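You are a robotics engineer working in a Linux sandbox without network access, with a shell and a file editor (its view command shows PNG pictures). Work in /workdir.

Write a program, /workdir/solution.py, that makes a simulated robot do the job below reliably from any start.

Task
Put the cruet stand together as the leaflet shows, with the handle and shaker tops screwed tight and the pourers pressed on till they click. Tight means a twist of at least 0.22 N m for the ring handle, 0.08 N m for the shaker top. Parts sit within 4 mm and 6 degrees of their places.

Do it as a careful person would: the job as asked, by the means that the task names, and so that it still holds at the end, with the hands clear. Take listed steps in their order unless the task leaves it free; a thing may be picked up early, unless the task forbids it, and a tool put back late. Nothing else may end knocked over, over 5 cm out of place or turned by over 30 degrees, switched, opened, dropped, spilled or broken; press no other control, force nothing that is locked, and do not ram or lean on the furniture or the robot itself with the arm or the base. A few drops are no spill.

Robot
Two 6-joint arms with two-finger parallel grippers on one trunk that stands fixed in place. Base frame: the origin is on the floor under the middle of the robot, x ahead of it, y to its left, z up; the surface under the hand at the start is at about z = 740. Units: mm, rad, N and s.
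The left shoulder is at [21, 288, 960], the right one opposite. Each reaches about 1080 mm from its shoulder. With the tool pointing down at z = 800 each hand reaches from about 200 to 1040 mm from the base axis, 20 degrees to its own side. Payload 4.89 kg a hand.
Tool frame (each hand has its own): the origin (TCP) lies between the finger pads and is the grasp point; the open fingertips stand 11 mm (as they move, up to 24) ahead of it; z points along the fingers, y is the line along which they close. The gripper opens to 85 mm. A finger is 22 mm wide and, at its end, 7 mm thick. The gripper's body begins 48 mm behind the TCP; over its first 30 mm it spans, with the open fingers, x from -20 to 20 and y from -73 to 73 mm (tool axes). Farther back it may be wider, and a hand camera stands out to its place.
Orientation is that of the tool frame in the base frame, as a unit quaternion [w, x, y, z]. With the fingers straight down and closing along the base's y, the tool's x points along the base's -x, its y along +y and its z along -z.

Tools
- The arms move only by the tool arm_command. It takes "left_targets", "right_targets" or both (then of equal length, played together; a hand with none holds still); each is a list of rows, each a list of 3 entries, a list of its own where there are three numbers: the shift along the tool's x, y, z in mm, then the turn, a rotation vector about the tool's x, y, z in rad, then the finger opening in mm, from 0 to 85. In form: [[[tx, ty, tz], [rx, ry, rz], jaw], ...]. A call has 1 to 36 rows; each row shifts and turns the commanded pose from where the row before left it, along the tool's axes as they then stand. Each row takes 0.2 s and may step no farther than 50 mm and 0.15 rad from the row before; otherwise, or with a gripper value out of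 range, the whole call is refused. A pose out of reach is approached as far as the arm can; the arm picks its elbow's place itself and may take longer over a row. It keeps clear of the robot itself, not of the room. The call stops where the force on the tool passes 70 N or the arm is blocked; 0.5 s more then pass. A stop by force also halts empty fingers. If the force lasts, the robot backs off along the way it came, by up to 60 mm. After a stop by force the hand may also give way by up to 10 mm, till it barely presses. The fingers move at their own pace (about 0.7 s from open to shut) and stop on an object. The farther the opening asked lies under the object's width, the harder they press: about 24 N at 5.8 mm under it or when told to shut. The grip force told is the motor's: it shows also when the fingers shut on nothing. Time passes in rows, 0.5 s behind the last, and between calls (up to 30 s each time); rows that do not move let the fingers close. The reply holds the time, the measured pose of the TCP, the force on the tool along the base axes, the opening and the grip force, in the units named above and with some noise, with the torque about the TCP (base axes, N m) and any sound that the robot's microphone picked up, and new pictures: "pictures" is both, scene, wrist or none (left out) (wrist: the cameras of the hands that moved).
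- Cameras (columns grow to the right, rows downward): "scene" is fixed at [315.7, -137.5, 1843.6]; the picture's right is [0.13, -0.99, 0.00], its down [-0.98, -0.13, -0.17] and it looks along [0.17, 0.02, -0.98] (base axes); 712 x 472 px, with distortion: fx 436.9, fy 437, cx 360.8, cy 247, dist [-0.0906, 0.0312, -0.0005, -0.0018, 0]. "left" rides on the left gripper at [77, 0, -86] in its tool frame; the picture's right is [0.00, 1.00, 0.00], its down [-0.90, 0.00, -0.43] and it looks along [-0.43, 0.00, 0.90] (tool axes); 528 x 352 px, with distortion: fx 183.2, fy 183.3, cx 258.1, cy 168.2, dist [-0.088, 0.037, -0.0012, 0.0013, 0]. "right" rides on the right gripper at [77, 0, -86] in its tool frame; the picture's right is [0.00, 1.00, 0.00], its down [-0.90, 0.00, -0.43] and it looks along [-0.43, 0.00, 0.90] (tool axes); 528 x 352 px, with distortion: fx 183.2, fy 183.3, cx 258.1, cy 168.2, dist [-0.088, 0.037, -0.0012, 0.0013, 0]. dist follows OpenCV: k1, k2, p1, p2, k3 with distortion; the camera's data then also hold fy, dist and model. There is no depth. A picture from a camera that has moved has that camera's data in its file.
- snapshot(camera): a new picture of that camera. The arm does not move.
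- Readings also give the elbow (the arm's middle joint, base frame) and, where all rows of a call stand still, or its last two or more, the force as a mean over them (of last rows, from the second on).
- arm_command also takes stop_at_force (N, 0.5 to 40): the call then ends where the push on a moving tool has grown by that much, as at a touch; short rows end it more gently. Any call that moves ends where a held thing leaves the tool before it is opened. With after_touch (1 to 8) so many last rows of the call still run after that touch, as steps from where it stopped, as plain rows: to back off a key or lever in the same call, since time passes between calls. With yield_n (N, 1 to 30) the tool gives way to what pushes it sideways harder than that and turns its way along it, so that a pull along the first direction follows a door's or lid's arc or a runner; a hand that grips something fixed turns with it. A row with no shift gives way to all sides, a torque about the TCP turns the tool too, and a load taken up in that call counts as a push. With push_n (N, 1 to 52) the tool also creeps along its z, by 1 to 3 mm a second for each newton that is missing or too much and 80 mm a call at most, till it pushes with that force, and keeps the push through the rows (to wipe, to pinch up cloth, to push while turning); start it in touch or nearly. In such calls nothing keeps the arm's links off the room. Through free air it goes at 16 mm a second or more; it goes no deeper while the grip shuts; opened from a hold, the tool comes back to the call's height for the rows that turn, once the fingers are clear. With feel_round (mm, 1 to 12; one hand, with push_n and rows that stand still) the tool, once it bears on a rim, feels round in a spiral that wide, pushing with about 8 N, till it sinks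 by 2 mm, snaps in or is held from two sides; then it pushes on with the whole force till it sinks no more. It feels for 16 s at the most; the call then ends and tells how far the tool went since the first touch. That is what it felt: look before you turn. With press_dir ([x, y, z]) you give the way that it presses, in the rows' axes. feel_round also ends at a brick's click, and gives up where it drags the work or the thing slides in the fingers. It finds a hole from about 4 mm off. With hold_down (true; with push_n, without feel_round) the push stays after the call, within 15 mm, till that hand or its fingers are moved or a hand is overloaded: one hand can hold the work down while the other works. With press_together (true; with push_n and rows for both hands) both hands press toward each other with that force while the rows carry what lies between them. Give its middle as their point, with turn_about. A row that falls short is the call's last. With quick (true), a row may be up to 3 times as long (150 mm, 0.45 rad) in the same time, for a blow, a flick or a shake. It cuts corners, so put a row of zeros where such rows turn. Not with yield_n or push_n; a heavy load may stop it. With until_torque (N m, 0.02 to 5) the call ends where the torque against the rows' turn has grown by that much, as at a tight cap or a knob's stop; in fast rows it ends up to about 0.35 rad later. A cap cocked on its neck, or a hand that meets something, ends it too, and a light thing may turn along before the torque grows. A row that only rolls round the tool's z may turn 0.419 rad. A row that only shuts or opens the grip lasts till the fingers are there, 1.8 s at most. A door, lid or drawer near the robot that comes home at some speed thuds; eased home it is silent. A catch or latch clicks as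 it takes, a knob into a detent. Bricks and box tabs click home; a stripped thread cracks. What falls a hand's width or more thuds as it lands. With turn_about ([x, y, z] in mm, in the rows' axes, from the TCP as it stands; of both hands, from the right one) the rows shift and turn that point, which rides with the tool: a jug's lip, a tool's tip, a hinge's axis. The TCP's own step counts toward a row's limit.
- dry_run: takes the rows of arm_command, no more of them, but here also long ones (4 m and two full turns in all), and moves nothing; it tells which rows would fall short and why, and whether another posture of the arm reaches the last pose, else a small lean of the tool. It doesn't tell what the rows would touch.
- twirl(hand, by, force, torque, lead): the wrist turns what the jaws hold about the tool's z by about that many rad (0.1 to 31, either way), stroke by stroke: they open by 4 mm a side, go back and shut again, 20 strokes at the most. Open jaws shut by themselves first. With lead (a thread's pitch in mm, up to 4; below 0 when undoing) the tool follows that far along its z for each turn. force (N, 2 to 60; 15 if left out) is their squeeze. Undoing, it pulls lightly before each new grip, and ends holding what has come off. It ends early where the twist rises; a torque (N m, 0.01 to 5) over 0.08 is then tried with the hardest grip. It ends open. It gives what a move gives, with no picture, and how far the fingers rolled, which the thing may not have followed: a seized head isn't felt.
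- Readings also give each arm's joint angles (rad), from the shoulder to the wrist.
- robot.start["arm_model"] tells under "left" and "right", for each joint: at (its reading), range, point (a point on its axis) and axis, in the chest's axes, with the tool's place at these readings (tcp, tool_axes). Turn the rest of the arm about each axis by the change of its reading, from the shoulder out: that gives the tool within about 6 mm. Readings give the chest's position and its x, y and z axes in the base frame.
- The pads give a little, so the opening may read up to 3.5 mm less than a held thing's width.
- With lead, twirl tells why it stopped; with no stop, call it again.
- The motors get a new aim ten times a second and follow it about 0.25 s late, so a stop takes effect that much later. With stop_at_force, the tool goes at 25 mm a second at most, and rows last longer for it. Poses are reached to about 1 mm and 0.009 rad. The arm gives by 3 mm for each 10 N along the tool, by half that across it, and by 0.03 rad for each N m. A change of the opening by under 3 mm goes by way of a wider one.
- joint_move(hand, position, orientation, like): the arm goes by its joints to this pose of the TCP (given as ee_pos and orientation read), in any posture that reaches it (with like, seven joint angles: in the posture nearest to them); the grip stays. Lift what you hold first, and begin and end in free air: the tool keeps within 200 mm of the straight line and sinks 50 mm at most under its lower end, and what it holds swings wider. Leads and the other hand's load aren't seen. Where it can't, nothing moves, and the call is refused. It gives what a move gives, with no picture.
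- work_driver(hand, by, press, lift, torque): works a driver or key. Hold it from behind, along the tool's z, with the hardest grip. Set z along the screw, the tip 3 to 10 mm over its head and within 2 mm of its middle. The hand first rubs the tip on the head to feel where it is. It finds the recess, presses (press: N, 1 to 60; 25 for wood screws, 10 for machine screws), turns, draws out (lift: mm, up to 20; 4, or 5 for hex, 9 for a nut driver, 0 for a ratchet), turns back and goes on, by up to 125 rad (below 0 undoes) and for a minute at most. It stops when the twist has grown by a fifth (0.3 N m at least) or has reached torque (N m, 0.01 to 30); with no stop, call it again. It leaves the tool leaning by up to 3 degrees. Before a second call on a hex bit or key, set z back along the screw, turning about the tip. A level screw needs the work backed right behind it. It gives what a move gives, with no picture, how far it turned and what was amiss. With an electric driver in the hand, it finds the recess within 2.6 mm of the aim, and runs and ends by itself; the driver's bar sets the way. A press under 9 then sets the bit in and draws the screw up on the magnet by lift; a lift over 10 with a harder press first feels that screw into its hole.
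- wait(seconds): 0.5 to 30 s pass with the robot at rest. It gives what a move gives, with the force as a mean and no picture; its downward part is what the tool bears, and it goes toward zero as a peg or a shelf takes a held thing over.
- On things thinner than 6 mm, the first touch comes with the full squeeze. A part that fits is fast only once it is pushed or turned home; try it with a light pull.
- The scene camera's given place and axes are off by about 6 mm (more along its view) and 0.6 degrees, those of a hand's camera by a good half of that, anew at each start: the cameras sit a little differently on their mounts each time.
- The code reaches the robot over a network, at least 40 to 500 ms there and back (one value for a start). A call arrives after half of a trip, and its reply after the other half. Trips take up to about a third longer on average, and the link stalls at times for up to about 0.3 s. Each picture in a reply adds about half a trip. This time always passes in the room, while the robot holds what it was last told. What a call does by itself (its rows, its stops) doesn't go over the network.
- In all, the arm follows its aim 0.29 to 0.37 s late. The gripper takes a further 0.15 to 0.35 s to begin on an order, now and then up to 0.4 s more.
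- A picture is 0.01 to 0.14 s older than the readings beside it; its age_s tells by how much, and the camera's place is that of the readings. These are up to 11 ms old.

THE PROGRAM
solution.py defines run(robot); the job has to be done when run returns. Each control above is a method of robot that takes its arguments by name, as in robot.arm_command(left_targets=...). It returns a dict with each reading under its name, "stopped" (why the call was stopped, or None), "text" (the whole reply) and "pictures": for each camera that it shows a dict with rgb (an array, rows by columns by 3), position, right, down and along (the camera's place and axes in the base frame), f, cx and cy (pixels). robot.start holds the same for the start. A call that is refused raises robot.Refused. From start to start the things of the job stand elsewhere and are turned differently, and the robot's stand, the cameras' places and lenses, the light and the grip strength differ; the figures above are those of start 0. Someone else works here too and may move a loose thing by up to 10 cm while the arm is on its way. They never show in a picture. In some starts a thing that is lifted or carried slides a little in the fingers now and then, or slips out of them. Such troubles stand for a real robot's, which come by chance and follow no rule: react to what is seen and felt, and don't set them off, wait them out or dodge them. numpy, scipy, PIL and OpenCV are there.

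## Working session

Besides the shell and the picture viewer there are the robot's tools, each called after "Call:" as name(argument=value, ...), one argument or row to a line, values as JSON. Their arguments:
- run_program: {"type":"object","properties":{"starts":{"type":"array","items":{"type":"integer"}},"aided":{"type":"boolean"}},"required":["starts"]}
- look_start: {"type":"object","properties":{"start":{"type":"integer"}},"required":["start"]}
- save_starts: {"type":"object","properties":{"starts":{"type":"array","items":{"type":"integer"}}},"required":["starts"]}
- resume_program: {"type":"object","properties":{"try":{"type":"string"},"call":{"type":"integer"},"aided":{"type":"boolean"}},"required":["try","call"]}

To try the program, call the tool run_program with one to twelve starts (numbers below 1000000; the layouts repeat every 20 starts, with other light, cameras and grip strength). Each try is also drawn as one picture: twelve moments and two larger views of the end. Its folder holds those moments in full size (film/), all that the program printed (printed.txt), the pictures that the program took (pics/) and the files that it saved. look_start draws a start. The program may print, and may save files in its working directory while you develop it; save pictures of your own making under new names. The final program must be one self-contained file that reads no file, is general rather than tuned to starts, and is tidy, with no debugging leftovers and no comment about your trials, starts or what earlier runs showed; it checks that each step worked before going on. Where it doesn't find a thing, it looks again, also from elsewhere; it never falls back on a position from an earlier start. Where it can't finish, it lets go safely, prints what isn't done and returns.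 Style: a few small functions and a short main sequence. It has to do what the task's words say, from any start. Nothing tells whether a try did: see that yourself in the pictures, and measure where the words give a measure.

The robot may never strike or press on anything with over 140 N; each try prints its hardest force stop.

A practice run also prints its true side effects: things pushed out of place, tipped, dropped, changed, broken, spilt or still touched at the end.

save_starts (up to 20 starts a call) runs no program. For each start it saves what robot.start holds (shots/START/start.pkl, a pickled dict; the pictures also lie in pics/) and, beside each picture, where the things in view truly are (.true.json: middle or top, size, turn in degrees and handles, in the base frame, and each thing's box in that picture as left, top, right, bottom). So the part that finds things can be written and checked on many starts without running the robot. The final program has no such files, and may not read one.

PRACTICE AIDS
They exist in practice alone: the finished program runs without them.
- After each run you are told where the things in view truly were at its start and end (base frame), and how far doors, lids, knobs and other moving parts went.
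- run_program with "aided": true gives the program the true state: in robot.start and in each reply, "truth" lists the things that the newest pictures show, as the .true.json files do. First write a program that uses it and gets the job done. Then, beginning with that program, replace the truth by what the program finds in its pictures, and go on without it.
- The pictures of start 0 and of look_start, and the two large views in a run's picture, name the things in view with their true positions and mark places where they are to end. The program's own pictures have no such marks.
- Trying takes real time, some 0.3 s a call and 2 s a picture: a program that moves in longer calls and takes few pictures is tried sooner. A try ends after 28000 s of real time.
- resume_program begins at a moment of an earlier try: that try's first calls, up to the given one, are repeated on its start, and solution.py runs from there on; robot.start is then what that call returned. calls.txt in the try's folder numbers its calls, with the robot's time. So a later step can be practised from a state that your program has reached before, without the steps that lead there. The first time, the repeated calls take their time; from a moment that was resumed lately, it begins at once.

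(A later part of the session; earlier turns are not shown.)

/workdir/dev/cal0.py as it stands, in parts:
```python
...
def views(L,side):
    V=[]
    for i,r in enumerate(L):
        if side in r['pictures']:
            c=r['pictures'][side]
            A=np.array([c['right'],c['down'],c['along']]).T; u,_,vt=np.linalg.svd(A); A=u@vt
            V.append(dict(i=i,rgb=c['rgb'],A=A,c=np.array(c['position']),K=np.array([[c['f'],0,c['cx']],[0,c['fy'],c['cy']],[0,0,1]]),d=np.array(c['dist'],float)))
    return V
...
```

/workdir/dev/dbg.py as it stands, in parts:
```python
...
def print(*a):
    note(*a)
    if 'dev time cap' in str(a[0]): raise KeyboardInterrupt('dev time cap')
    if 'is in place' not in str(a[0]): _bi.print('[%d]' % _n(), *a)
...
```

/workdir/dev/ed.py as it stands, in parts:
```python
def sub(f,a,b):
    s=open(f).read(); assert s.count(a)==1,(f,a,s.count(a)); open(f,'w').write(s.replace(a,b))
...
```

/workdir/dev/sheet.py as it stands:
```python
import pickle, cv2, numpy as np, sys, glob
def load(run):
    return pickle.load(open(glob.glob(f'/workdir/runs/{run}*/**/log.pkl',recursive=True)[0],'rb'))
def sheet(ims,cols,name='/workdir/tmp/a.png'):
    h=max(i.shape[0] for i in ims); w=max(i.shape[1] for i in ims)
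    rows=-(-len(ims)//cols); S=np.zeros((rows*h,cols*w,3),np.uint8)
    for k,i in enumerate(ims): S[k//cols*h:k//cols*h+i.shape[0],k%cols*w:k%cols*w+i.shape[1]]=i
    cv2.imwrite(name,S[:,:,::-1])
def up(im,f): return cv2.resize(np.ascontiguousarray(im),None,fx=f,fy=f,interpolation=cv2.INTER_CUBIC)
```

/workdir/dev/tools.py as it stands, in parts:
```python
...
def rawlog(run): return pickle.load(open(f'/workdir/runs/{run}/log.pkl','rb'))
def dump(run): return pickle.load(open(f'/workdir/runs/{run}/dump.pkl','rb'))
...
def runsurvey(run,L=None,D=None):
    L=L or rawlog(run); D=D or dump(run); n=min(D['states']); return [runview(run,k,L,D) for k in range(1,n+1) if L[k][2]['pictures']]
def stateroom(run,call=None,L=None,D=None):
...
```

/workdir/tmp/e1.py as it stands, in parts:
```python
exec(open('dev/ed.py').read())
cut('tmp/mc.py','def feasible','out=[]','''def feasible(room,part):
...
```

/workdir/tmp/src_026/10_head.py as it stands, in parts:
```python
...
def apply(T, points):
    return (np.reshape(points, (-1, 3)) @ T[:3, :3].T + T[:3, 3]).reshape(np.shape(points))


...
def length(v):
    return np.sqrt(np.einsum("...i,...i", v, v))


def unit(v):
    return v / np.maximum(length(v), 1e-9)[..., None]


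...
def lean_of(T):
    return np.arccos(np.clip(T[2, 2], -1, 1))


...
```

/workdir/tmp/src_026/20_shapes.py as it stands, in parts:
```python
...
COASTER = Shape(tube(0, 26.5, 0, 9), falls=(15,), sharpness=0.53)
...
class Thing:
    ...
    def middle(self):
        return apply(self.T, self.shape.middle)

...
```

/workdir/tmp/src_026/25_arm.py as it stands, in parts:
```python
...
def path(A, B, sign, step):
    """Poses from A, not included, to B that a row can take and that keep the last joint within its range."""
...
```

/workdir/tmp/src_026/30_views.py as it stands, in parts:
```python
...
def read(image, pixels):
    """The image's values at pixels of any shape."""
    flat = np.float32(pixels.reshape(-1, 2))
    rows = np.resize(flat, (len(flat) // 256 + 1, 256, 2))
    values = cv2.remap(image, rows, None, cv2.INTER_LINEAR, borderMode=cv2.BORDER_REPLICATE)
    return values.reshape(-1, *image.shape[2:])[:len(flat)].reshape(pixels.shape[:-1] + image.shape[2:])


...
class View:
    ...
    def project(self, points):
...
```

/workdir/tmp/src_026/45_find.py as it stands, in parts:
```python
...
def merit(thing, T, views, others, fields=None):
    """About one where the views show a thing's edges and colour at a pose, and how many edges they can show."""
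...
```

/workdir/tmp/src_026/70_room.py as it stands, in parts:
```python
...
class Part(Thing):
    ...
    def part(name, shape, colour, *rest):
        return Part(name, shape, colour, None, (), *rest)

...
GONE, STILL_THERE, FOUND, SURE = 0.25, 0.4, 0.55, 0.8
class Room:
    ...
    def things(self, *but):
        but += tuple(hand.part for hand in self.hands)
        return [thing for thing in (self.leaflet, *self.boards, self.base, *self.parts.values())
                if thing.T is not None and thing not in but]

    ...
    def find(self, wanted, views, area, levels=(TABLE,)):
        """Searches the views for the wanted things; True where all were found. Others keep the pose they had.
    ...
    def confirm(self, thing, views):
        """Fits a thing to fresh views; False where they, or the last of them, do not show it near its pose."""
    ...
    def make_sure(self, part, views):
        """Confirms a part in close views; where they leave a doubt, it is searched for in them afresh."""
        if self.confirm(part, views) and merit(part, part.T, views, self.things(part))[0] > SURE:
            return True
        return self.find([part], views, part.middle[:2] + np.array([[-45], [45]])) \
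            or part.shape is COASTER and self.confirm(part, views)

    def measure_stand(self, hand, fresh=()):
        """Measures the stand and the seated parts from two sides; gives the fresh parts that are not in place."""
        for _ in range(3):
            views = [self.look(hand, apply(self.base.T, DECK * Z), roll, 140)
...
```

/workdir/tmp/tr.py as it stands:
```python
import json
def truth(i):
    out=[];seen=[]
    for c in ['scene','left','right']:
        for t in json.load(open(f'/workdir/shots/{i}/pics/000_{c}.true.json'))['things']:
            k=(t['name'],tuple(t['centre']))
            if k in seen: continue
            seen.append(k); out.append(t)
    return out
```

```bash
cd /workdir; python3 - <<'E'
exec(open('dev/ed.py').read())
sub('src/70_room.py','''        """Confirms a part in close views; where they leave a doubt, it is searched for in them afresh."""
        if self.confirm(part, views) and merit(part, part.T, views, self.things(part))[0] > SURE:
            return True
        return self.find([part], views, part.middle[:2] + np.array([[-45], [45]])) \\
            or part.shape is COASTER and self.confirm(part, views)
''','''        """Confirms a part in close views; where they leave a doubt, it is searched for in them afresh.
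        It may have been moved between two views, so the last of them has to show it."""
        if self.confirm(part, views) and merit(part, part.T, views, self.things(part))[0] > SURE:
            return True
        found = self.find([part], views, part.middle[:2] + np.array([[-45], [45]])) \\
            or part.shape is COASTER and self.confirm(part, views)
        latest, count = merit(part, part.T, views[-1:], self.things(part))
        return found and (latest > 0.15 or count < 40)
''')
E
cat dev/ed.py; grep -n "def make_sure" -A12 src/70_room.py; ls tmp | head -100; ls tmp | grep -i leaf
```

```text
def sub(f,a,b):
    s=open(f).read(); assert s.count(a)==1,(f,a,s.count(a)); open(f,'w').write(s.replace(a,b))
def cut(f,a,b,new):
    s=open(f).read(); i=s.index(a); j=s.index(b,i) if b else len(s); open(f,'w').write(s[:i]+new+s[j:])
276:    def make_sure(self, part, views):
277-        """Confirms a part in close views; where they leave a doubt, it is searched for in them afresh.
278-        It may have been moved between two views, so the last of them has to show it."""
279-        if self.confirm(part, views) and merit(part, part.T, views, self.things(part))[0] > SURE:
280-            return True
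281-        found = self.find([part], views, part.middle[:2] + np.array([[-45], [45]])) \
282-            or part.shape is COASTER and self.confirm(part, views)
283-        latest, count = merit(part, part.T, views[-1:], self.things(part))
284-        return found and (latest > 0.15 or count < 40)
285-
286-    def measure_stand(self, hand, fresh=()):
287-        """Measures the stand and the seated parts from two sides; gives the fresh parts that are not in place."""
288-        for _ in range(3):
T_018_start2.pkl
T_019_start0.pkl
T_019_start3.pkl
T_019_start9.pkl
T_020_start1.pkl
T_020_start10.pkl
T_020_start18.pkl
T_020_start4.pkl
T_020_start8.pkl
T_020_start9.pkl
T_021_start4.pkl
T_022_start10.pkl
T_022_start12.pkl
T_022_start15.pkl
T_022_start17.pkl
a.png
b.png
c1.py
c2.py
cal.pkl
d1.py
d10.py
d11.py
d12.py
d2.py
d3.py
d4.py
d5.py
d6.py
d7.py
d8.py
d9.py
e1.py
e10.py
e11.py
e12.py
e13.py
e14.py
e15.py
e2.py
e3.py
e4.py
e5.py
e6.py
e7.py
e8.py
e9.py
ed1.py
f1.py
g0.png
g1.png
g2.png
g3.png
g4.png
held.pkl
k.py
k2.py
m1.py
mc.py
mc1.pkl
mc1.txt
mc2.pkl
mc2.txt
o0.txt
o1.py
o1.txt
o2.txt
oa.txt
ob.txt
p1.py
p10.py
p11.py
p12.py
p2.py
p3.py
p4.py
p5.py
p6.py
p7.py
p8.py
p9.py
par.sh
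q1.py
q2.py
q3.py
r1.py
r2.py
room0.pkl
room14.pkl
room18.pkl
room2.pkl
room3.pkl
room9.pkl
sim.py
src_020
src_021
src_022
src_023
src_026
t1.py
```

```bash
cd /workdir; ls pics start0 start0/pics runs/026_start305/pics | head -40; cat runs/026_start305/printed.txt | head -40; ls tmp | tail -20
```

```text
pics:

runs/026_start305/pics:
000_left.json
000_left.png
000_right.json
000_right.png
000_scene.json
000_scene.png
005_left.json
005_left.png
007_left.json
007_left.png
010_left.json
010_left.png
013_left.json
013_left.png
015_left.json
015_left.png
018_left.json
018_left.png
020_left.json
020_left.png
023_left.json
023_left.png
026_left.json
026_left.png
032_right.json
032_right.png
035_right.json
035_right.png
037_right.json
037_right.png
040_right.json
040_right.png
042_right.json
042_right.png
045_right.json
045_right.png
047_right.json
[656] real 3232 s, cpu 361 s, 657 calls
room0.pkl
room14.pkl
room18.pkl
room2.pkl
room3.pkl
room9.pkl
sim.py
src_020
src_021
src_022
src_023
src_026
t1.py
t2.py
t3.py
t4.py
tints.pkl
tr.py
tr.sh
v1.py
```

View /workdir/runs/026_start305/film.png

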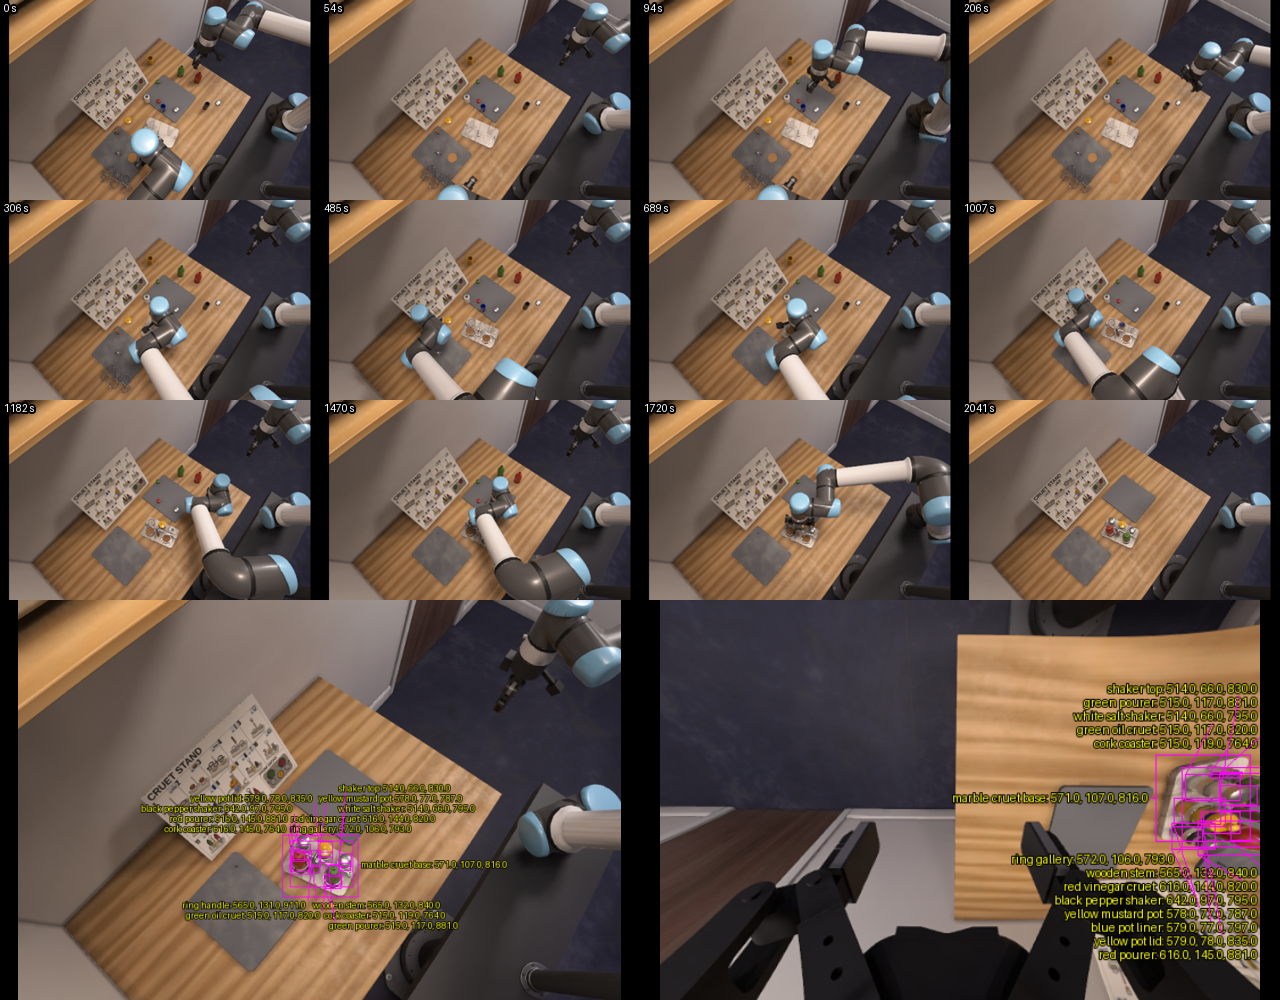

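```bash
cd /workdir; sed -n 1,80p dev/tools.py | cut -c1-220
```

```text
import sys, glob, pickle, json, time, os
sys.path.insert(0,'/workdir/dev'); sys.path.insert(0,'/workdir/tmp')
from sheet import sheet, up
from tr import truth
for _f in sorted(glob.glob('/workdir/src/*.py')): exec(compile(open(_f).read(),_f,'exec'))
np.set_printoptions(precision=2, suppress=True, linewidth=200)
def loadlog(run):
    L=pickle.load(open(glob.glob(f'/workdir/runs/{run}/log.pkl')[0],'rb'))
    return [x[2] if isinstance(x,tuple) else x for x in L]
def toolpose(r,s):
    q=r[s+'_orientation']; return pose(r[s+'_ee_pos'],Rotation.from_quat([*q[1:],q[0]]).as_matrix())
_a=np.arctan2(.4305,.9026)
NOM=pose([77,0,-86],np.array([[0,1,0],[-np.cos(_a),0,-np.sin(_a)],[-np.sin(_a),0,np.cos(_a)]]).T)
def logviews(run,mounts=None):
    V=[]
    for i,r in enumerate(loadlog(run)):
        if 'left_orientation' in r: last=r
        for s in ('left','right'):
            if s in r.get('pictures',{}):
                v=View(r['pictures'][s],toolpose(last,s),last[s+'_opening'],NOM if mounts is None else mounts[s]); v.side=s; v.i=i; V.append(v)
    return V
X0={'left':[-1.299,3.571,1.893,-0.13,0.075,0.073],'right':[0.039,3.841,-4.305,0.095,0.002,-0.165]}
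M0={s:NOM@pose(x[:3],turn(np.array(x[3:])*DEG)) for s,x in X0.items()}
def overlay(v,shape,T,others=(),size=300,pad=1.25,more=(),gamma=.75):
    c=apply(T,shape.middle); uv=v.project(c); r=max(12,shape.reach*pad/v.pixel_size(c)*1.1); f=size/2/r
    A=np.array([[f,0,size/2-f*uv[0]],[0,f,size/2-f*uv[1]]])
    im=cv2.warpAffine(np.ascontiguousarray(v.rgb),A,(size,size),flags=cv2.INTER_CUBIC); im=(255*(im/255.)**gamma).astype(np.uint8)
    for k,(sh,t) in enumerate([(shape,T),*more]):
        P,_=seen_edges(sh,t,v,others)
        for p in v.project(P)*f+A[:,2]: cv2.circle(im,(int(p[0]*16),int(p[1]*16)),14,[(255,0,255),(0,255,255)][k>0],-1,cv2.LINE_AA,4)
    return im
SH={'marble cruet base':BASE,'ring gallery':GALLERY,'wooden stem':STEM,'cork coaster':COASTER,'green oil cruet':CRUET,'red vinegar cruet':CRUET,'white salt shaker':SHAKER,'black pepper shaker':SHAKER,'yellow mustard pot'
def truepose(t):
    sh=SH[t['name']]; R=turn(Z*t['yaw']*DEG)
    return pose(np.array(t['centre'])-R@sh.middle,R)
def survey(n):
    C=pickle.load(open('/workdir/tmp/cal.pkl','rb'))[n]
    V=logviews(f'004_start{n}',{s:C[s][0] for s in C}); G={s:colour_gain([v for v in V if v.side==s]) for s in C}; out=[]
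    for v in V: w=View(v.picture,v.tool,v.opening,C[v.side][0],G[v.side]); w.side=v.side; out.append(w)
    return out
def crop(v,c,r,size=260):
    c=np.array(c,float); uv=v.project(c); f=size/2/(r/v.pixel_size(c)); A=np.array([[f,0,size/2-f*uv[0]],[0,f,size/2-f*uv[1]]])
    return cv2.warpAffine(np.ascontiguousarray(v.rgb),A,(size,size),flags=cv2.INTER_CUBIC)[::-1,::-1]
def nearest(V,c,k):
    c=np.array(c,float); return sorted([v for v in V if v.shows(c[None])[0]],key=lambda v:length(v.eye-c))[:k]
def rawlog(run): return pickle.load(open(f'/workdir/runs/{run}/log.pkl','rb'))
def dump(run): return pickle.load(open(f'/workdir/runs/{run}/dump.pkl','rb'))
def calls(run,a,b,L=None):
    L=L or rawlog(run)
    for i in range(a,b+1):
        n,kw,r=L[i]; s='left' if 'left_targets' in kw else 'right'; rows=kw[s+'_targets']
        o={k:(np.round(v,1).tolist() if k=='press_dir' else v) for k,v in kw.items() if 'targets' not in k}
        print(i,s[0],len(rows),'j%.0f'%rows[-1][2],o or '',r[s+'_ee_pos'],'roll %.2f'%roll_of(toolpose(r,s),1 if s=='left' else -1),'F',r[s+'_force'],'M',r[s+'_moment'],'o',r[s+'_opening'],(r['stopped'] or '')[28:80].rep
def runview(run,i,L=None,D=None):
    L=L or rawlog(run); st=next(iter((D or dump(run))['states'].values())); r=L[i][2]
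    s=[k for k in ('left','right') if k in r['pictures']][0]; m,g,_=st['hands'][s=='right']
    v=View(r['pictures'][s],toolpose(r,s),r[s+'_opening'],np.array(m),np.array(g)); v.truth=r.get('truth'); v.side=s; return v
def runsurvey(run,L=None,D=None):
    L=L or rawlog(run); D=D or dump(run); n=min(D['states']); return [runview(run,k,L,D) for k in range(1,n+1) if L[k][2]['pictures']]
def stateroom(run,call=None,L=None,D=None):
    L=L or rawlog(run); D=D or dump(run); st=D['states'][max(k for k in D['states'] if k<=call) if call else min(D['states'])]
    room=Room(type('F',(),dict(start=L[0][2]))()); room.leaflet.T=np.array(st['leaflet'][0]); room.area=np.array(st['area'])
    middle, size = room.area.mean(0), room.area[1] - room.area[0]
    room.walls=[Thing("trunk", Shape(Slab((380, 380, 1600), 150)), T=np.eye(4)),Thing("table", Shape(Slab((*size + 10, 40))), "wood", pose([*middle, TABLE - 40])),
                       Thing("wall", Shape(Slab((2000, 200, 2000))), T=pose([800, room.area[1, 1] + 108, 0])),Thing("wall", Shape(Slab((200, 2000, 2000))), T=pose([room.area[1, 0] + 108, 0, 0]))]
    for t,T in zip((room.base,*room.boards,*room.parts.values()),st['T']): t.T=None if T is None else np.array(T)
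    for p,s in zip(room.parts.values(),st['seated']): p.seated=s
    return room
```

```bash
cd /workdir; python3 - <<'E'
exec(open('dev/tools.py').read())
ims=[]
for run in ('026_start305','026_start312','026_start319','026_start302'):
    L=rawlog(run); D=dump(run); V=runsurvey(run,L,D); room=stateroom(run,None,L,D); T=room.leaflet.T
    k=1.9
    g=np.stack(np.meshgrid(np.arange(-210,210,1/k),np.arange(306,6,-1/k),[0.],indexing='xy'),-1)[:,:,0]
    P=apply(T,g); tot=0;W=1e-9
    for v in V:
        px=v.project(P); d=length(P-v.eye); f=np.clip(unit(v.eye-P)@T[:3,2],0,1)
        w=read(v.open,px)*(200/d*f**.5)**10*(unit(P-v.eye)@v.T[:3,2]>.3)
        tot=tot+w[...,None]*read(np.float32(v.rgb),px); W=W+w
    im=tot/W[...,None]; im=np.clip(im/np.percentile(im,97)*255,0,255).astype(np.uint8)
    if T[:3,0]@Y>0: im=im[:,::-1]
    ims.append(im)
cv2.imwrite('tmp/a.png',np.vstack([np.hstack(ims[:2]),np.hstack(ims[2:])])[...,::-1])
E
```

```text
(no output)
```

View /workdir/tmp/a.png

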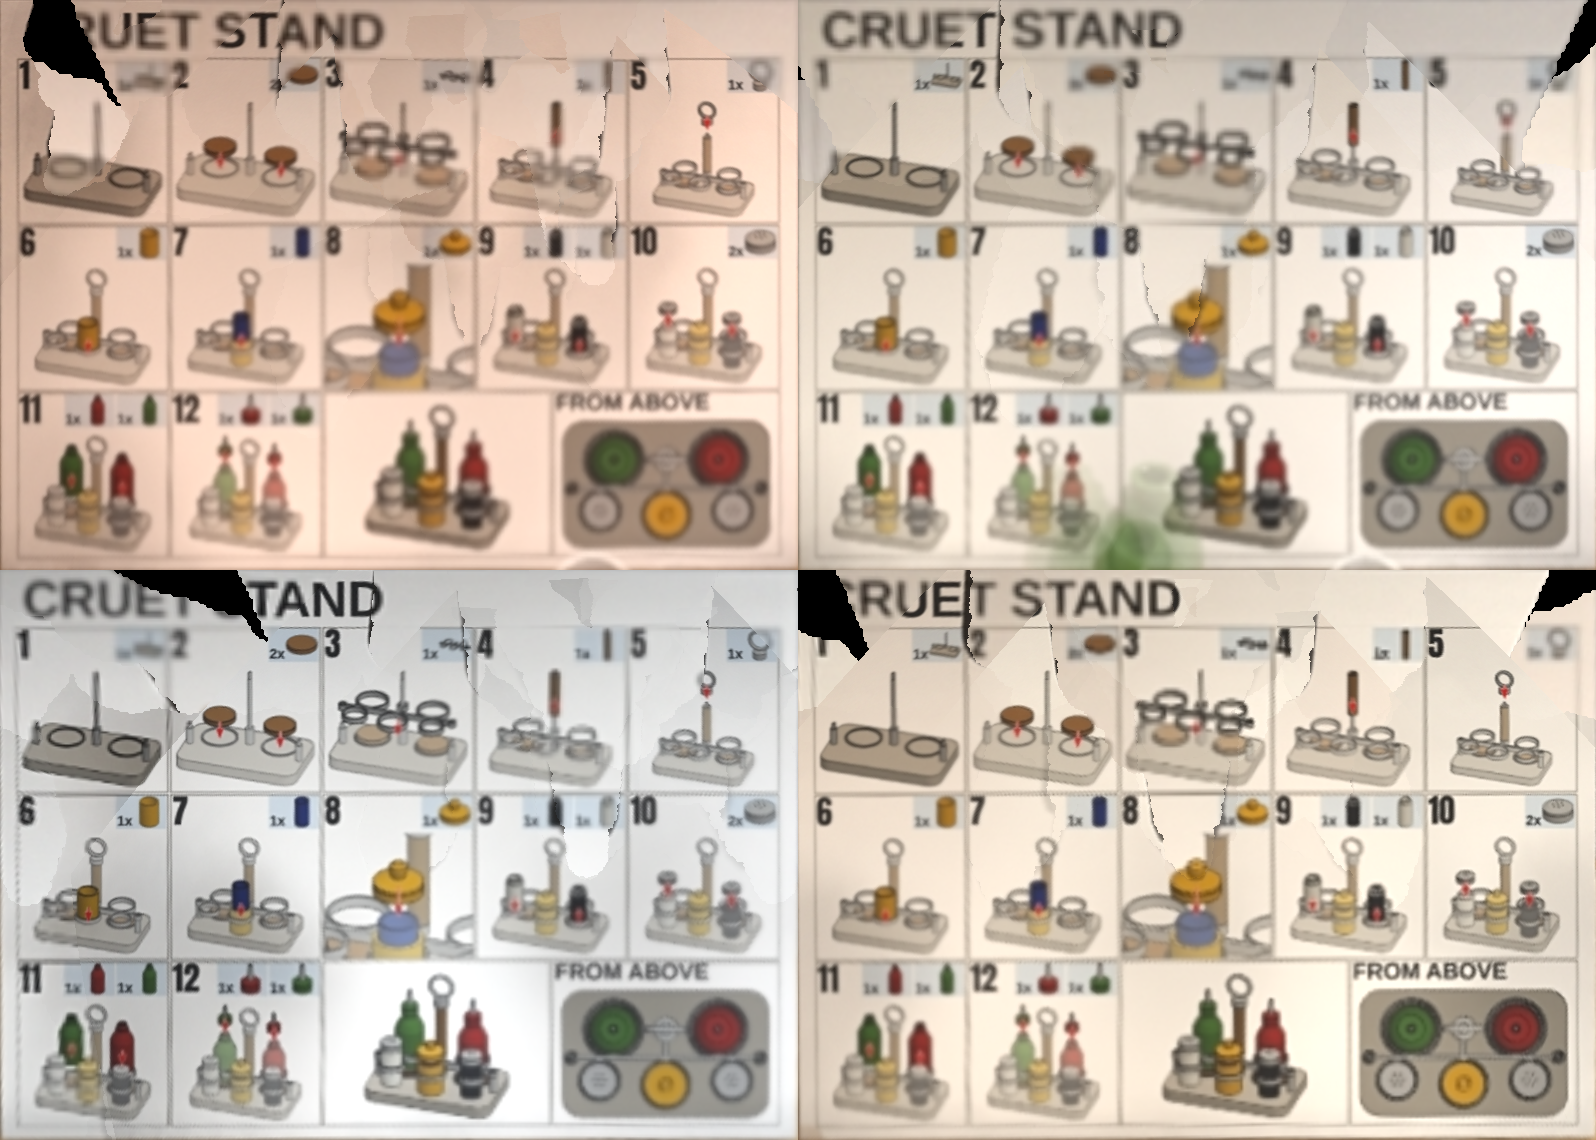

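```bash
cd /workdir; python3 - <<'E'
exec(open('dev/tools.py').read())
for run in sorted(os.path.basename(r) for r in glob.glob('runs/026_*')+glob.glob('runs/024_*')):
    L=rawlog(run); seq=[]
    base=None
    for i,x in enumerate(L):
        tr=x[2].get('truth') or []
        b=[t for t in tr if 'base' in t['name']]; h=[t for t in tr if 'handle' in t['name']]
        if b: base=b[0]
        if h and base and length(np.subtract(h[0]['centre'],base['centre'])[:2])<30 and 900<h[0]['centre'][2]<960:
            e=(round(h[0]['centre'][2],1),round((h[0]['yaw']-base['yaw']+180)%360-180))
            if not seq or seq[-1][1]!=e: seq.append((i,e))
    print(run,seq[:8])
E
```

```text
024_start100 [(155, (947.0, 33)), (157, (926.0, 33)), (158, (915.0, 33)), (159, (914.0, -146)), (169, (914.0, -149)), (170, (914.0, 130)), (175, (914.0, -44)), (179, (913.0, 137))]
024_start101 [(212, (947.0, 139)), (214, (925.0, 139)), (215, (915.0, 139)), (216, (914.0, -41)), (226, (914.0, -44)), (227, (914.0, -125)), (232, (914.0, 63)), (233, (914.0, 62))]
024_start102 [(241, (945.0, -144)), (243, (926.0, -144)), (245, (915.0, -144)), (246, (914.0, 36)), (258, (914.0, -47)), (263, (914.0, 142)), (266, (914.0, 141)), (267, (913.0, -38))]
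024_start103 [(394, (959.0, 148)), (396, (947.0, 148)), (398, (926.0, 148)), (400, (927.0, 148)), (402, (915.0, 148)), (403, (914.0, -31)), (414, (914.0, -37)), (415, (914.0, -114))]
024_start104 [(146, (946.0, -141)), (148, (925.0, -141)), (149, (926.0, -141)), (150, (915.0, -141)), (151, (914.0, 39)), (162, (914.0, 38)), (163, (914.0, -44)), (168, (914.0, 144))]
024_start109 [(146, (946.0, -156)), (148, (926.0, -156)), (150, (915.0, -156)), (151, (914.0, 24)), (161, (914.0, 21)), (162, (914.0, -58)), (167, (914.0, 129)), (171, (913.0, -49))]
024_start110 [(237, (959.0, 48)), (239, (947.0, 48)), (241, (926.0, 49)), (242, (919.0, 48)), (243, (915.0, 48)), (244, (914.0, -132)), (256, (914.0, 146)), (262, (914.0, -28))]
024_start113 [(278, (946.0, 146)), (280, (927.0, 146)), (283, (915.0, 146)), (284, (914.0, -34)), (294, (914.0, -37)), (295, (914.0, -117)), (300, (914.0, 68)), (304, (914.0, 67))]
024_start114 [(165, (946.0, -128)), (167, (927.0, -128)), (168, (915.0, -127)), (169, (914.0, 52)), (180, (914.0, 59)), (181, (914.0, -31)), (186, (914.0, 149)), (190, (913.0, -24))]
024_start115 [(191, (946.0, -135)), (193, (926.0, -135)), (194, (915.0, -135)), (195, (914.0, 45)), (206, (914.0, 57)), (207, (914.0, -39)), (212, (914.0, 151)), (215, (914.0, 150))]
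024_start117 [(232, (959.0, 46)), (234, (946.0, 47)), (236, (927.0, 47)), (237, (926.0, 47)), (238, (915.0, 46)), (239, (914.0, -132)), (251, (914.0, 142)), (256, (914.0, -33))]
024_start118 [(180, (950.0, 160)), (181, (949.0, 160)), (182, (927.0, 160)), (184, (928.0, 160)), (185, (927.0, 160)), (186, (921.0, 160)), (188, (915.0, 159)), (198, (915.0, 161))]
026_start302 [(149, (947.0, -143)), (151, (926.0, -143)), (152, (915.0, -143)), (153, (914.0, 38)), (163, (914.0, 37)), (164, (914.0, -47)), (169, (914.0, 142)), (172, (914.0, 140))]
026_start303 [(202, (946.0, 146)), (204, (927.0, 146)), (205, (926.0, 146)), (206, (915.0, 146)), (207, (914.0, -35)), (218, (914.0, -40)), (219, (914.0, -118)), (223, (914.0, 70))]
026_start305 [(186, (945.0, -61)), (188, (928.0, -61)), (189, (926.0, -61)), (190, (915.0, -61)), (191, (914.0, 119)), (203, (914.0, 115)), (204, (914.0, 35)), (209, (914.0, -139))]
026_start306 [(149, (946.0, 130)), (151, (925.0, 130)), (152, (926.0, 130)), (153, (925.0, 130)), (154, (926.0, 130)), (155, (915.0, 130)), (156, (914.0, -49)), (166, (914.0, -52))]
026_start307 [(185, (959.0, -142)), (187, (946.0, -142)), (189, (926.0, -142)), (193, (915.0, -142)), (194, (914.0, 38)), (206, (914.0, 35)), (207, (914.0, -46)), (212, (914.0, 138))]
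026_start308 [(196, (946.0, -60)), (198, (925.0, -60)), (199, (926.0, -60)), (200, (915.0, -60)), (210, (915.0, -65)), (211, (915.0, -180)), (216, (914.0, 8)), (220, (914.0, 7))]
026_start311 [(159, (946.0, -131)), (161, (925.0, -131)), (162, (926.0, -131)), (164, (927.0, -131)), (165, (920.0, -131)), (166, (915.0, -132)), (167, (914.0, 49)), (179, (914.0, 53))]
026_start312 [(156, (946.0, -142)), (158, (926.0, -142)), (160, (915.0, -142)), (161, (914.0, 39)), (172, (914.0, -45)), (177, (914.0, 143)), (180, (914.0, 142)), (181, (913.0, -37))]
026_start313 [(195, (946.0, 146)), (197, (925.0, 146)), (198, (926.0, 146)), (199, (915.0, 146)), (200, (914.0, -33)), (210, (914.0, -34)), (211, (914.0, -117)), (216, (914.0, 63))]
026_start314 [(166, (945.0, -128)), (168, (926.0, -128)), (169, (915.0, -128)), (170, (914.0, 52)), (180, (914.0, 53)), (181, (914.0, -31)), (185, (914.0, 155)), (190, (913.0, -23))]
026_start316 [(150, (946.0, 48)), (152, (925.0, 48)), (153, (926.0, 48)), (154, (915.0, 48)), (155, (914.0, -131)), (165, (914.0, -130)), (166, (914.0, 143)), (171, (914.0, -29))]
026_start319 [(147, (947.0, -73)), (149, (926.0, -73)), (151, (919.0, -73)), (152, (915.0, -72)), (163, (914.0, 85)), (167, (914.0, -89)), (172, (913.0, 94)), (175, (913.0, 84))]
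```

```bash
cd /workdir; python3 - <<'E'
exec(open('dev/tools.py').read())
for run in sorted(os.path.basename(r) for r in glob.glob('runs/026_*')+glob.glob('runs/024_*')):
    L=rawlog(run); seq=[]
    base=None
    for i,x in enumerate(L):
        tr=x[2].get('truth') or []
        b=[t for t in tr if 'base' in t['name']]; h=[t for t in tr if 'handle' in t['name']]
        if b: base=b[0]
        if h and base and length(np.subtract(h[0]['centre'],base['centre'])[:2])<30 and 900<h[0]['centre'][2]<960:
            e=(round(h[0]['centre'][2]),round((h[0]['yaw']-base['yaw']+180)%360-180))
            if not seq or seq[-1][1]!=e: seq.append((i,e))
    s=[e for i,e in seq if e[0]<=915]
    tot=0
    for a,b in zip(s,s[1:]):
        d=(a[1]-b[1])%360
        tot+= d if d<300 else d-360
    print(run,'first',s[0],'last',s[-1],'total',tot, [e[1] for e in s])
print([t for t in tr if 'handle' in t['name']] or h)
E
cat start0/pics/000_scene.true.json 2>/dev/null | head -c 1500; ls start0/pics shots/0 shots/0/pics
```

```text
024_start100 first (915, 33) last (911, 11) total 1462 [33, -146, -149, 130, -44, 137, 135, -44, -45, 136, -42, 136, 135, 30, 22, 20, 18, 17, 15, 13, 11]
024_start101 first (915, 139) last (911, 113) total 1466 [139, -41, -44, -125, 63, 62, 61, -118, -121, 62, 61, -118, -119, -120, 62, 59, -118, -119, 137, 128, 126, 124, 122, 120, 119, 117, 115, 113]
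024_start102 first (915, -144) last (911, -163) total 1459 [-144, 36, -47, 142, 141, -38, -39, 134, 133, -38, 141, -37, -39, -153, -154, -155, -156, -157, -159, -160, -162, -163]
024_start103 first (915, 148) last (911, 125) total 1463 [148, -31, -37, -114, 72, -114, -115, 72, 71, -107, 71, -108, 147, 140, 139, 137, 135, 133, 131, 129, 127, 125]
024_start104 first (915, -141) last (911, -162) total 1461 [-141, 39, 38, -44, 144, 141, -38, 145, 144, 143, -35, -38, 143, 142, -37, -38, -145, -151, -152, -154, -156, -158, -160, -162]
024_start109 first (915, -156) last (911, 179) total 1465 [-156, 24, 21, -58, 129, -49, -52, 130, -50, 129, 128, -51, -159, -166, -168, -170, -172, -174, -176, -178, -180, 179]
024_start110 first (915, 48) last (911, 25) total 1463 [48, -132, 146, -28, 149, -26, -27, 155, 153, -25, -29, 153, 152, 38, 42, 41, 39, 37, 35, 33, 32, 30, 29, 27, 25]
024_start113 first (915, 146) last (911, 122) total 1464 [146, -34, -37, -117, 68, 67, -114, -115, 71, 68, -110, 73, 72, 68, -111, -112, 132, 134, 133, 131, 129, 128, 126, 124, 122]
024_start114 first (915, -127) last (911, -150) total 1463 [-127, 52, 59, -31, 149, -24, -25, 155, 153, -24, -25, 156, 155, 152, -26, -137, -139, -141, -143, -144, -146, -147, -149, -150]
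024_start115 first (915, -135) last (911, -157) total 1462 [-135, 45, 57, -39, 151, 150, -32, -35, 149, -32, -33, 150, 149, 148, -31, -32, -139, -148, -149, -151, -153, -155, -157]
024_start117 first (915, 46) last (911, 25) total 1461 [46, -132, 142, -33, 151, 150, -29, -31, 151, 149, -30, -33, 151, 43, 42, 41, 39, 38, 37, 35, 34, 33, 31, 30, 28, 27, 26, 25]
024_start118 first (915, 159) last (911, 132) total 1467 [159, 161, -29, 158, -21, 158, -22, 160, -20, -21, 162, 156, 139, 138, 133, 132, 131, 132]
026_start302 first (915, -143) last (911, -164) total 1461 [-143, 38, 37, -47, 142, 140, -39, 142, 141, -37, -38, 133, -38, -41, -148, -155, -157, -159, -161, -163, -164, -165, -164]
026_start303 first (915, 146) last (911, 122) total 1464 [146, -35, -40, -118, 70, 68, -112, -113, 69, 68, -112, 69, -109, -110, 143, 133, 132, 130, 128, 126, 125, 123, 122]
026_start305 first (915, -61) last (911, -83) total 1462 [-61, 119, 115, 35, -139, 44, 41, -138, -139, 44, 43, 41, -139, -141, 41, 40, -65, -72, -74, -76, -78, -79, -81, -83, -84, -83]
026_start306 first (915, 130) last (911, 108) total 1462 [130, -49, -52, -134, 54, -134, 54, -134, 56, 46, -133, 129, 118, 117, 115, 113, 111, 110, 108]
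026_start307 first (915, -142) last (911, -166) total 1464 [-142, 38, 35, -46, 138, 136, -40, -42, -43, 143, 140, -39, -41, 134, -39, -42, -145, -153, -155, -157, -159, -161, -163, -165, -166]
026_start308 first (915, -60) last (911, -84) total 1464 [-60, -65, -180, 8, 7, -170, -171, 9, 8, -170, -174, 8, 4, -174, 8, -72, -73, -74, -76, -78, -80, -82, -84]
026_start311 first (915, -132) last (911, -157) total 1465 [-132, 49, 53, -36, 151, -27, 153, -27, -28, -30, 152, 151, -35, -133, -142, -144, -146, -148, -149, -151, -153, -155, -157]
026_start312 first (915, -142) last (911, -166) total 1464 [-142, 39, -45, 143, 142, -37, -38, 142, 141, -39, 143, 142, -37, -38, -142, -152, -154, -156, -158, -159, -161, -162, -164, -166]
026_start313 first (915, 146) last (911, 123) total 1463 [146, -33, -34, -117, 63, -110, -112, 68, 67, -111, -112, 69, 68, -117, 143, 136, 134, 132, 130, 129, 127, 125, 123]
026_start314 first (915, -128) last (911, -152) total 1464 [-128, 52, 53, -31, 155, -23, 158, 157, -22, -25, 157, 155, -23, -25, -132, -142, -144, -145, -147, -149, -150, -152]
026_start316 first (915, 48) last (911, 24) total 1464 [48, -131, -130, 143, -29, 153, 152, -27, -28, 151, -29, 151, 150, 43, 32, 30, 28, 27, 26, 25, 24]
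026_start319 first (915, -72) last (911, -94) total 1462 [-72, 85, -89, 94, 84, -95, 94, 91, -88, -89, 92, -77, -85, -87, -89, -90, -92, -94]
[{'name': 'ring handle', 'centre': [661.0, 168.0, 911.0], 'size': [44.0, 24.0, 56.0], 'yaw': -124.0, 'tilt': 0, 'foot_top_z': [883.0, 939.0]}]
shots/0:
pics
start.pkl

shots/0/pics:
000_left.json
000_left.png
000_left.true.json
000_right.json
000_right.png
000_right.true.json
000_scene.json
000_scene.png
000_scene.true.json

start0/pics:
000_left.json
000_left.png
000_right.json
000_right.png
000_scene.json
000_scene.png
```

```bash
cd /workdir; cat dev/dbg.py | cut -c1-200; cat dev/rec.py | cut -c1-200; cat tmp/sim.py | cut -c1-220
```

```text
# ---- development only: trace to debug.txt and keep the room's state at each step
import builtins as _bi, time as _tm
DUMP = {'states': {}, 'fits': []}
_dbg = open('debug.txt', 'w')
def _n(): return len(REC.log) - 1
def note(*a):
    _bi.print('[%d %.0fs]' % (_n(), REC.log[-1][2].get('time', 0)), *a, file=_dbg); _dbg.flush()
def print(*a):
    note(*a)
    if 'dev time cap' in str(a[0]): raise KeyboardInterrupt('dev time cap')
    if 'is in place' not in str(a[0]): _bi.print('[%d]' % _n(), *a)
def _f(v, d=1): return np.round(np.array(v, float), d).tolist()
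def _all(room): return (room.base, *room.boards, *room.parts.values())
def _state(room):
    return dict(T=[None if t.T is None else t.T.tolist() for t in _all(room)], seated=[p.seated for p in room.parts.values()],
                hands=[(h.mount.tolist(), np.array(h.gain).tolist(), h.jaw) for h in room.hands], area=room.area.tolist(),
                leaflet=(room.leaflet.T.tolist(), float(room.leaflet.shape.half[0] * 2)),
                active=room.active.side, measured=room.measured_by and room.measured_by.side)
def _load(room, st):
    for t, T in zip(_all(room), st['T']): t.T = None if T is None else np.array(T)
    for p, s in zip(room.parts.values(), st['seated']): p.seated, p.tight = s, s and p.name != st['at']
    for h, (m, g, j) in zip(room.hands, st['hands']): h.mount, h.gain, h.jaw = np.array(m), np.array(g), j
    side = {h.side: h for h in room.hands}
    room.active, room.measured_by = side[st['active']], side.get(st['measured'])
    room.walls = [Thing("trunk", Shape(Slab((380, 380, 1600), 150)), T=np.eye(4))]
    g = globals(); a, b = g['find_leaflet'], g['find_table']
    g['find_leaflet'] = lambda v, p: np.array(st['leaflet'][0])
    g['find_table'] = lambda v: np.array(st['area']); room.find = lambda *a: True
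    room.map_out([], None); del room.find
    g['find_leaflet'], g['find_table'] = a, b
def _truth(thing):
    for _, _, r in REC.log[::-1][:12]:
        ts = [t for t in r.get('truth') or [] if 'centre' in t] if not isinstance(r.get('truth'), dict) else r['truth'].get('things', [])
        ts = [t for t in ts if length(np.array(t['centre']) - thing.middle) < 12]
        if ts:
            t = min(ts, key=lambda t: length(np.array(t['centre']) - thing.middle))
            return 'err %s tilt %s' % (_f(thing.middle - t['centre']), t['tilt'])
    return ''
def _wrap(owner, name, before=None, after=None):
    old = owner[name] if isinstance(owner, dict) else getattr(owner, name)
    def new(*a, **k):
        if before: before(*a, **k)
        t0 = _tm.process_time(); r = old(*a, **k)
        if after: after(r, *a, **k)
        if _tm.process_time() - t0 > 20 and name not in ('bring', 'fasten', 'survey'): note(name, 'cpu %.0f' % (_tm.process_time() - t0))
        return r
    owner.__setitem__(name, new) if isinstance(owner, dict) else setattr(owner, name, new)
_G = globals()
_T0 = _tm.time()
def _snap(room, part):
    if _tm.time() - _T0 > 5000: raise Trouble('dev time cap')
    DUMP['states'][_n()] = dict(_state(room), at=part.name); note('--', part.name, 'seated' * part.seated)
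_wrap(_G, 'bring', _snap); _wrap(_G, 'fasten', _snap)
def _plan(room, part, p):
    note('pick', part.name, _f(part.middle), 'lean %.0f' % (lean_of(part.T) / DEG), p.hand.side, 'tilt %.0f w%d/%d' % (np.degrees(np.arccos(min(1, -p.hold[2, 2]))), p.grip.width, p.opening))
_wrap(_G, 'pick_up', _plan, lambda r, room, part, p: note('  picked', r, 'opening', p.hand.opening))
def _conf(r, room, thing, views):
    note('  confirm', thing.name, r, _f(thing.middle), 'lean %.1f' % (lean_of(thing.T) / DEG), 'merit', [_f(merit(thing, thing.T, [v], room.things(thing)), 2) for v in views], _truth(thing))
    DUMP['fits'].append((_n(), thing.name, thing.T))
_wrap(Room, 'confirm', None, _conf)
_wrap(Room, 'find', None, lambda r, room, wanted, *a: note('  find', r, [(t.name, None if t.T is None else (_f(t.middle, 0), round(lean_of(t.T) / DEG))) for t in wanted]))
def _ms(r, room, hand, fresh=()):
    for p in fresh: note('  stand', p.name, 'off', _f(apply(inverse(room.base.T), p.T[:3, 3]) - p.place), 'amiss' * (p in r), _truth(p))
_wrap(Room, 'measure_stand', None, _ms)
_wrap(_G, 'lower', None, lambda r, hand, seat: note('  lowered', _f((hand.T - tool_at(hand, seat, hand.part.thread))[:3, 3]), 'F', _f(hand.force)))
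def _held(tag):
    def f(*a):
        hand = a[-2]; t = Thing(hand.part.name, hand.part.shape, T=hand.T @ inverse(hand.plan.hold))
        DUMP['fits'].append((_n(), tag + ' ' + t.name, t.T))
        if tag == 'before' or not np.allclose(t.T, DUMP['fits'][-2][2]): note('  ' + tag, _truth(t), 'lean %.1f' % (lean_of(t.T) / DEG))
    return f
_wrap(_G, 'check_hold', _held('before'), _held('held'))
_wrap(_G, 'twist_reaches', None, lambda r, hand, t: note('  twist', r, _f(hand.moment, 2)))
_wrap(_G, 'press_and_turn', None, lambda r, *a: note('  press_and_turn', r, [x[2][a[1].side + '_moment'][2] for x in REC.log[-10:-2]]))
_wrap(_G, 'free_rolls', None, lambda r, *a: note('  rolls', _f(r)))
if 'STATE' in _G:
    Room.survey = lambda room: _load(room, STATE)
    _hi = Hand.__init__
    def _init(s, robot, side):
        robot.start['pictures'].setdefault(side, dict(position=[0, 0, 0], right=X, down=Y, along=Z)); _hi(s, robot, side)
    Hand.__init__ = _init


# ---- development only: record every reply
import pickle as _pk, time as _tm, traceback as _tb
class _Rec:
    def __init__(s, robot):
        s._r = robot; s.start = robot.start; s.Refused = robot.Refused; s.log = [('start', {}, robot.start)]
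    def __getattr__(s, name):
        f = getattr(s._r, name)
        def g(**kw):
            r = f(**kw); s.log.append((name, kw, r)); return r
        return g
_run = run
def run(robot):
    rec = _Rec(robot); t0 = _tm.time(); globals()['REC'] = rec
    try:
        _run(rec)
    finally:
        _pk.dump(rec.log, open('log.pkl', 'wb')); _pk.dump(globals().get('DUMP'), open('dump.pkl', 'wb'))
        print('real %.0f s, cpu %.0f s, %d calls' % (_tm.time() - t0, _tm.process_time(), len(rec.log)))
exec(open('/workdir/dev/tools.py').read())
class Fake:
    Refused=KeyError
    def __init__(s,start): s.start=start; s.T={k:toolpose(start,k) for k in ('left','right')}; s.n=0; s.rows=0; s.pics=0; s.open={'left':85,'right':85}
    def arm_command(s,**kw):
        side='left' if 'left_targets' in kw else 'right'; s.n+=1; s.pics+='pictures' in kw
        for sh,ro,jaw in kw[side+'_targets']:
            assert length(np.array(sh))<=50 and length(np.array(ro))<=(.15 if ro[0] or ro[1] else .41),(sh,ro); s.rows+=1
            s.T[side]=s.T[side]@pose(sh,turn(ro)); s.open[side]=jaw if jaw else W[0]
        if 'push_n' not in kw and 'stop_at_force' not in kw and arm_balls(s.T[side],1 if side=='left' else -1) is None: print('   unreachable',s.T[side][:3,3])
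        r=dict(stopped='asked' if 'until_torque' in kw else None,text='heard: snap',pictures={side:s.start['pictures'][side]})
        for k in s.T:
            q=Rotation.from_matrix(s.T[k][:3,:3]).as_quat(); r.update({k+'_ee_pos':s.T[k][:3,3].copy(),k+'_orientation':[q[3],*q[:3]],k+'_opening':s.open[k],k+'_moment':[0,0,.4],k+'_force':[0,0,0]})
        return r
W=[0]
Hand.view=lambda s:(s.pause(pictures='wrist'),None)[1]
Room.confirm=Room.review=Room.make_sure=Room.seen_in_place=lambda *a:True; Room.find=lambda *a,**k:True
merit=lambda *a,**k:(1,100); fit=lambda sh,T,*a,**k:T; check_hold=lambda *a:None
_pu=pick_up
def pick_up(room,part,plan):
    W[0]=plan.grip.width; T=part.T@plan.hold; tilt=np.degrees(np.arccos(np.clip(-plan.hold[2,2],-1,1)))
    if tilt>30 or lean_of(part.T)>.15: print(' %s(%.0f) %s t%.0f;'%(part.name,lean_of(part.T)/DEG,plan.hand.side[0],tilt),end='')
    return _pu(room,part,plan)
_rg=close_on
def close_on(hand,w,j=0): W[0]=w; _rg(hand,w,j)
_fr=free_rolls
def free_rolls(*a):
    r=_fr(*a)
    if r[1]-r[0]<1.5: print(' range %.0f'%np.degrees(r[1]-r[0]),end='')
    return r
_print=print
def print(*a,**k):
    if 'in place.' not in str(a[:1]): _print(*a,**{**k,'end':' '})
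def load(run,call=None,Ts=None):
    S=dump(run)['states']; st=S[call or min(S)]; rob=Fake(rawlog(run)[0][2]); room=Room(rob)
    global find_table,find_leaflet
    find_table=lambda v:np.array(st['area']); find_leaflet=lambda v,p: np.array(Ts.pop() if Ts and len(Ts)>19 else st['leaflet'][0])
    room.walls=[Thing("trunk", Shape(Slab((380, 380, 1600), 150)), T=np.eye(4))]; room.map_out([],None)
    for t,T in zip((room.base,*room.boards,*room.parts.values()),Ts or st['T']): t.T=None if T is None else np.array(T)
    for p,s in zip(room.parts.values(),st['seated']): p.seated=p.tight=s
    for h in room.hands: h.move(pose([420, h.sign * 400, 1090], DOWN))
    room.use(room.hands[1]); return rob,room
def dry(rob,room):
    t0=time.time()
    try: assemble(room)
    except Trouble as e: print('GAVE UP',e)
    _print('|',rob.n,'calls',rob.pics,'pics %.0f s; cpu %.0f'%(rob.rows*.2,time.time()-t0),flush=True)
if __name__=='__main__':
  for run in sys.argv[1].split(','):
    rob,room=load(run,None,pickle.load(open(f'tmp/T_{run}.pkl','rb')) if os.path.exists(f'tmp/T_{run}.pkl') else None); print('==',run)
    dry(rob,room)
```

```bash
cd /workdir; cat > tmp/y1.py <<'E'
exec(open('dev/tools.py').read())
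def yaw(T): return np.degrees(np.arctan2(T[1,0],T[0,0]))
for run in sorted(os.path.basename(r) for r in glob.glob('runs/026_*')+glob.glob('runs/024_*')+glob.glob('runs/023_*')):
    try: L=rawlog(run); D=dump(run)
    except Exception as e: continue
    out=[]
    for n,name,T in D['fits']:
        if name in('ring handle','held ring handle'):
            tr=[t for x in L[max(0,n-3):n+1] for t in (x[2].get('truth') or []) if 'handle' in t['name']]
            if tr and lean_of(T)<.2: out.append('%s %.1f'%(name[0],(yaw(T)-tr[-1]['yaw']+90)%180-90))
            elif tr: out.append('lying')
    print(run,out)
E
python3 tmp/y1.py
```

```text
023_start1 ['r 0.2', 'h 0.3']
023_start10 ['r 0.4', 'h 0.5']
023_start11 ['r 0.1', 'h -0.3']
023_start13 ['r -0.1', 'h -0.5']
023_start14 []
023_start16 ['r -0.4', 'h 0.7']
023_start17 ['r -0.4', 'h -0.5']
023_start19 ['r -2.1', 'h -2.4']
023_start3 ['r 0.3', 'h -0.0']
023_start6 ['r 0.2', 'h 7.4']
023_start8 ['r -0.9', 'h -1.0']
023_start9 ['r 0.3', 'h 0.3']
024_start100 ['r 0.5', 'h 0.2']
024_start101 ['r -0.4', 'h -0.7']
024_start102 ['r 0.7', 'h 0.9']
024_start103 ['r 0.8', 'h 1.1']
024_start104 ['r -0.2', 'h 0.5']
024_start109 ['r 0.5', 'h 0.8']
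024_start110 ['r 0.8', 'h 1.1']
024_start113 ['r -0.2', 'r 0.5', 'h 0.3']
024_start114 ['r -0.5', 'h 0.1']
024_start115 ['r -0.3', 'h -0.3']
024_start117 ['r -1.4', 'h -1.0']
024_start118 ['lying', 'h 4.9']
026_start302 ['r -0.6', 'h -0.3']
026_start303 ['r 0.3', 'h -0.2']
026_start305 ['r -0.9', 'h -0.5']
026_start306 ['r -0.4', 'h -0.4']
026_start307 ['r 0.4', 'h -0.3']
026_start308 ['r -0.6', 'r -0.3', 'h 0.2']
026_start311 ['r -0.2', 'h -0.8']
026_start312 ['r 0.4', 'h 0.3']
026_start313 ['r 0.2', 'h 0.5']
026_start314 ['r -0.8', 'h 0.1']
026_start316 ['r -1.4', 'h -1.0']
026_start319 ['r -1.0', 'h -1.2']
```

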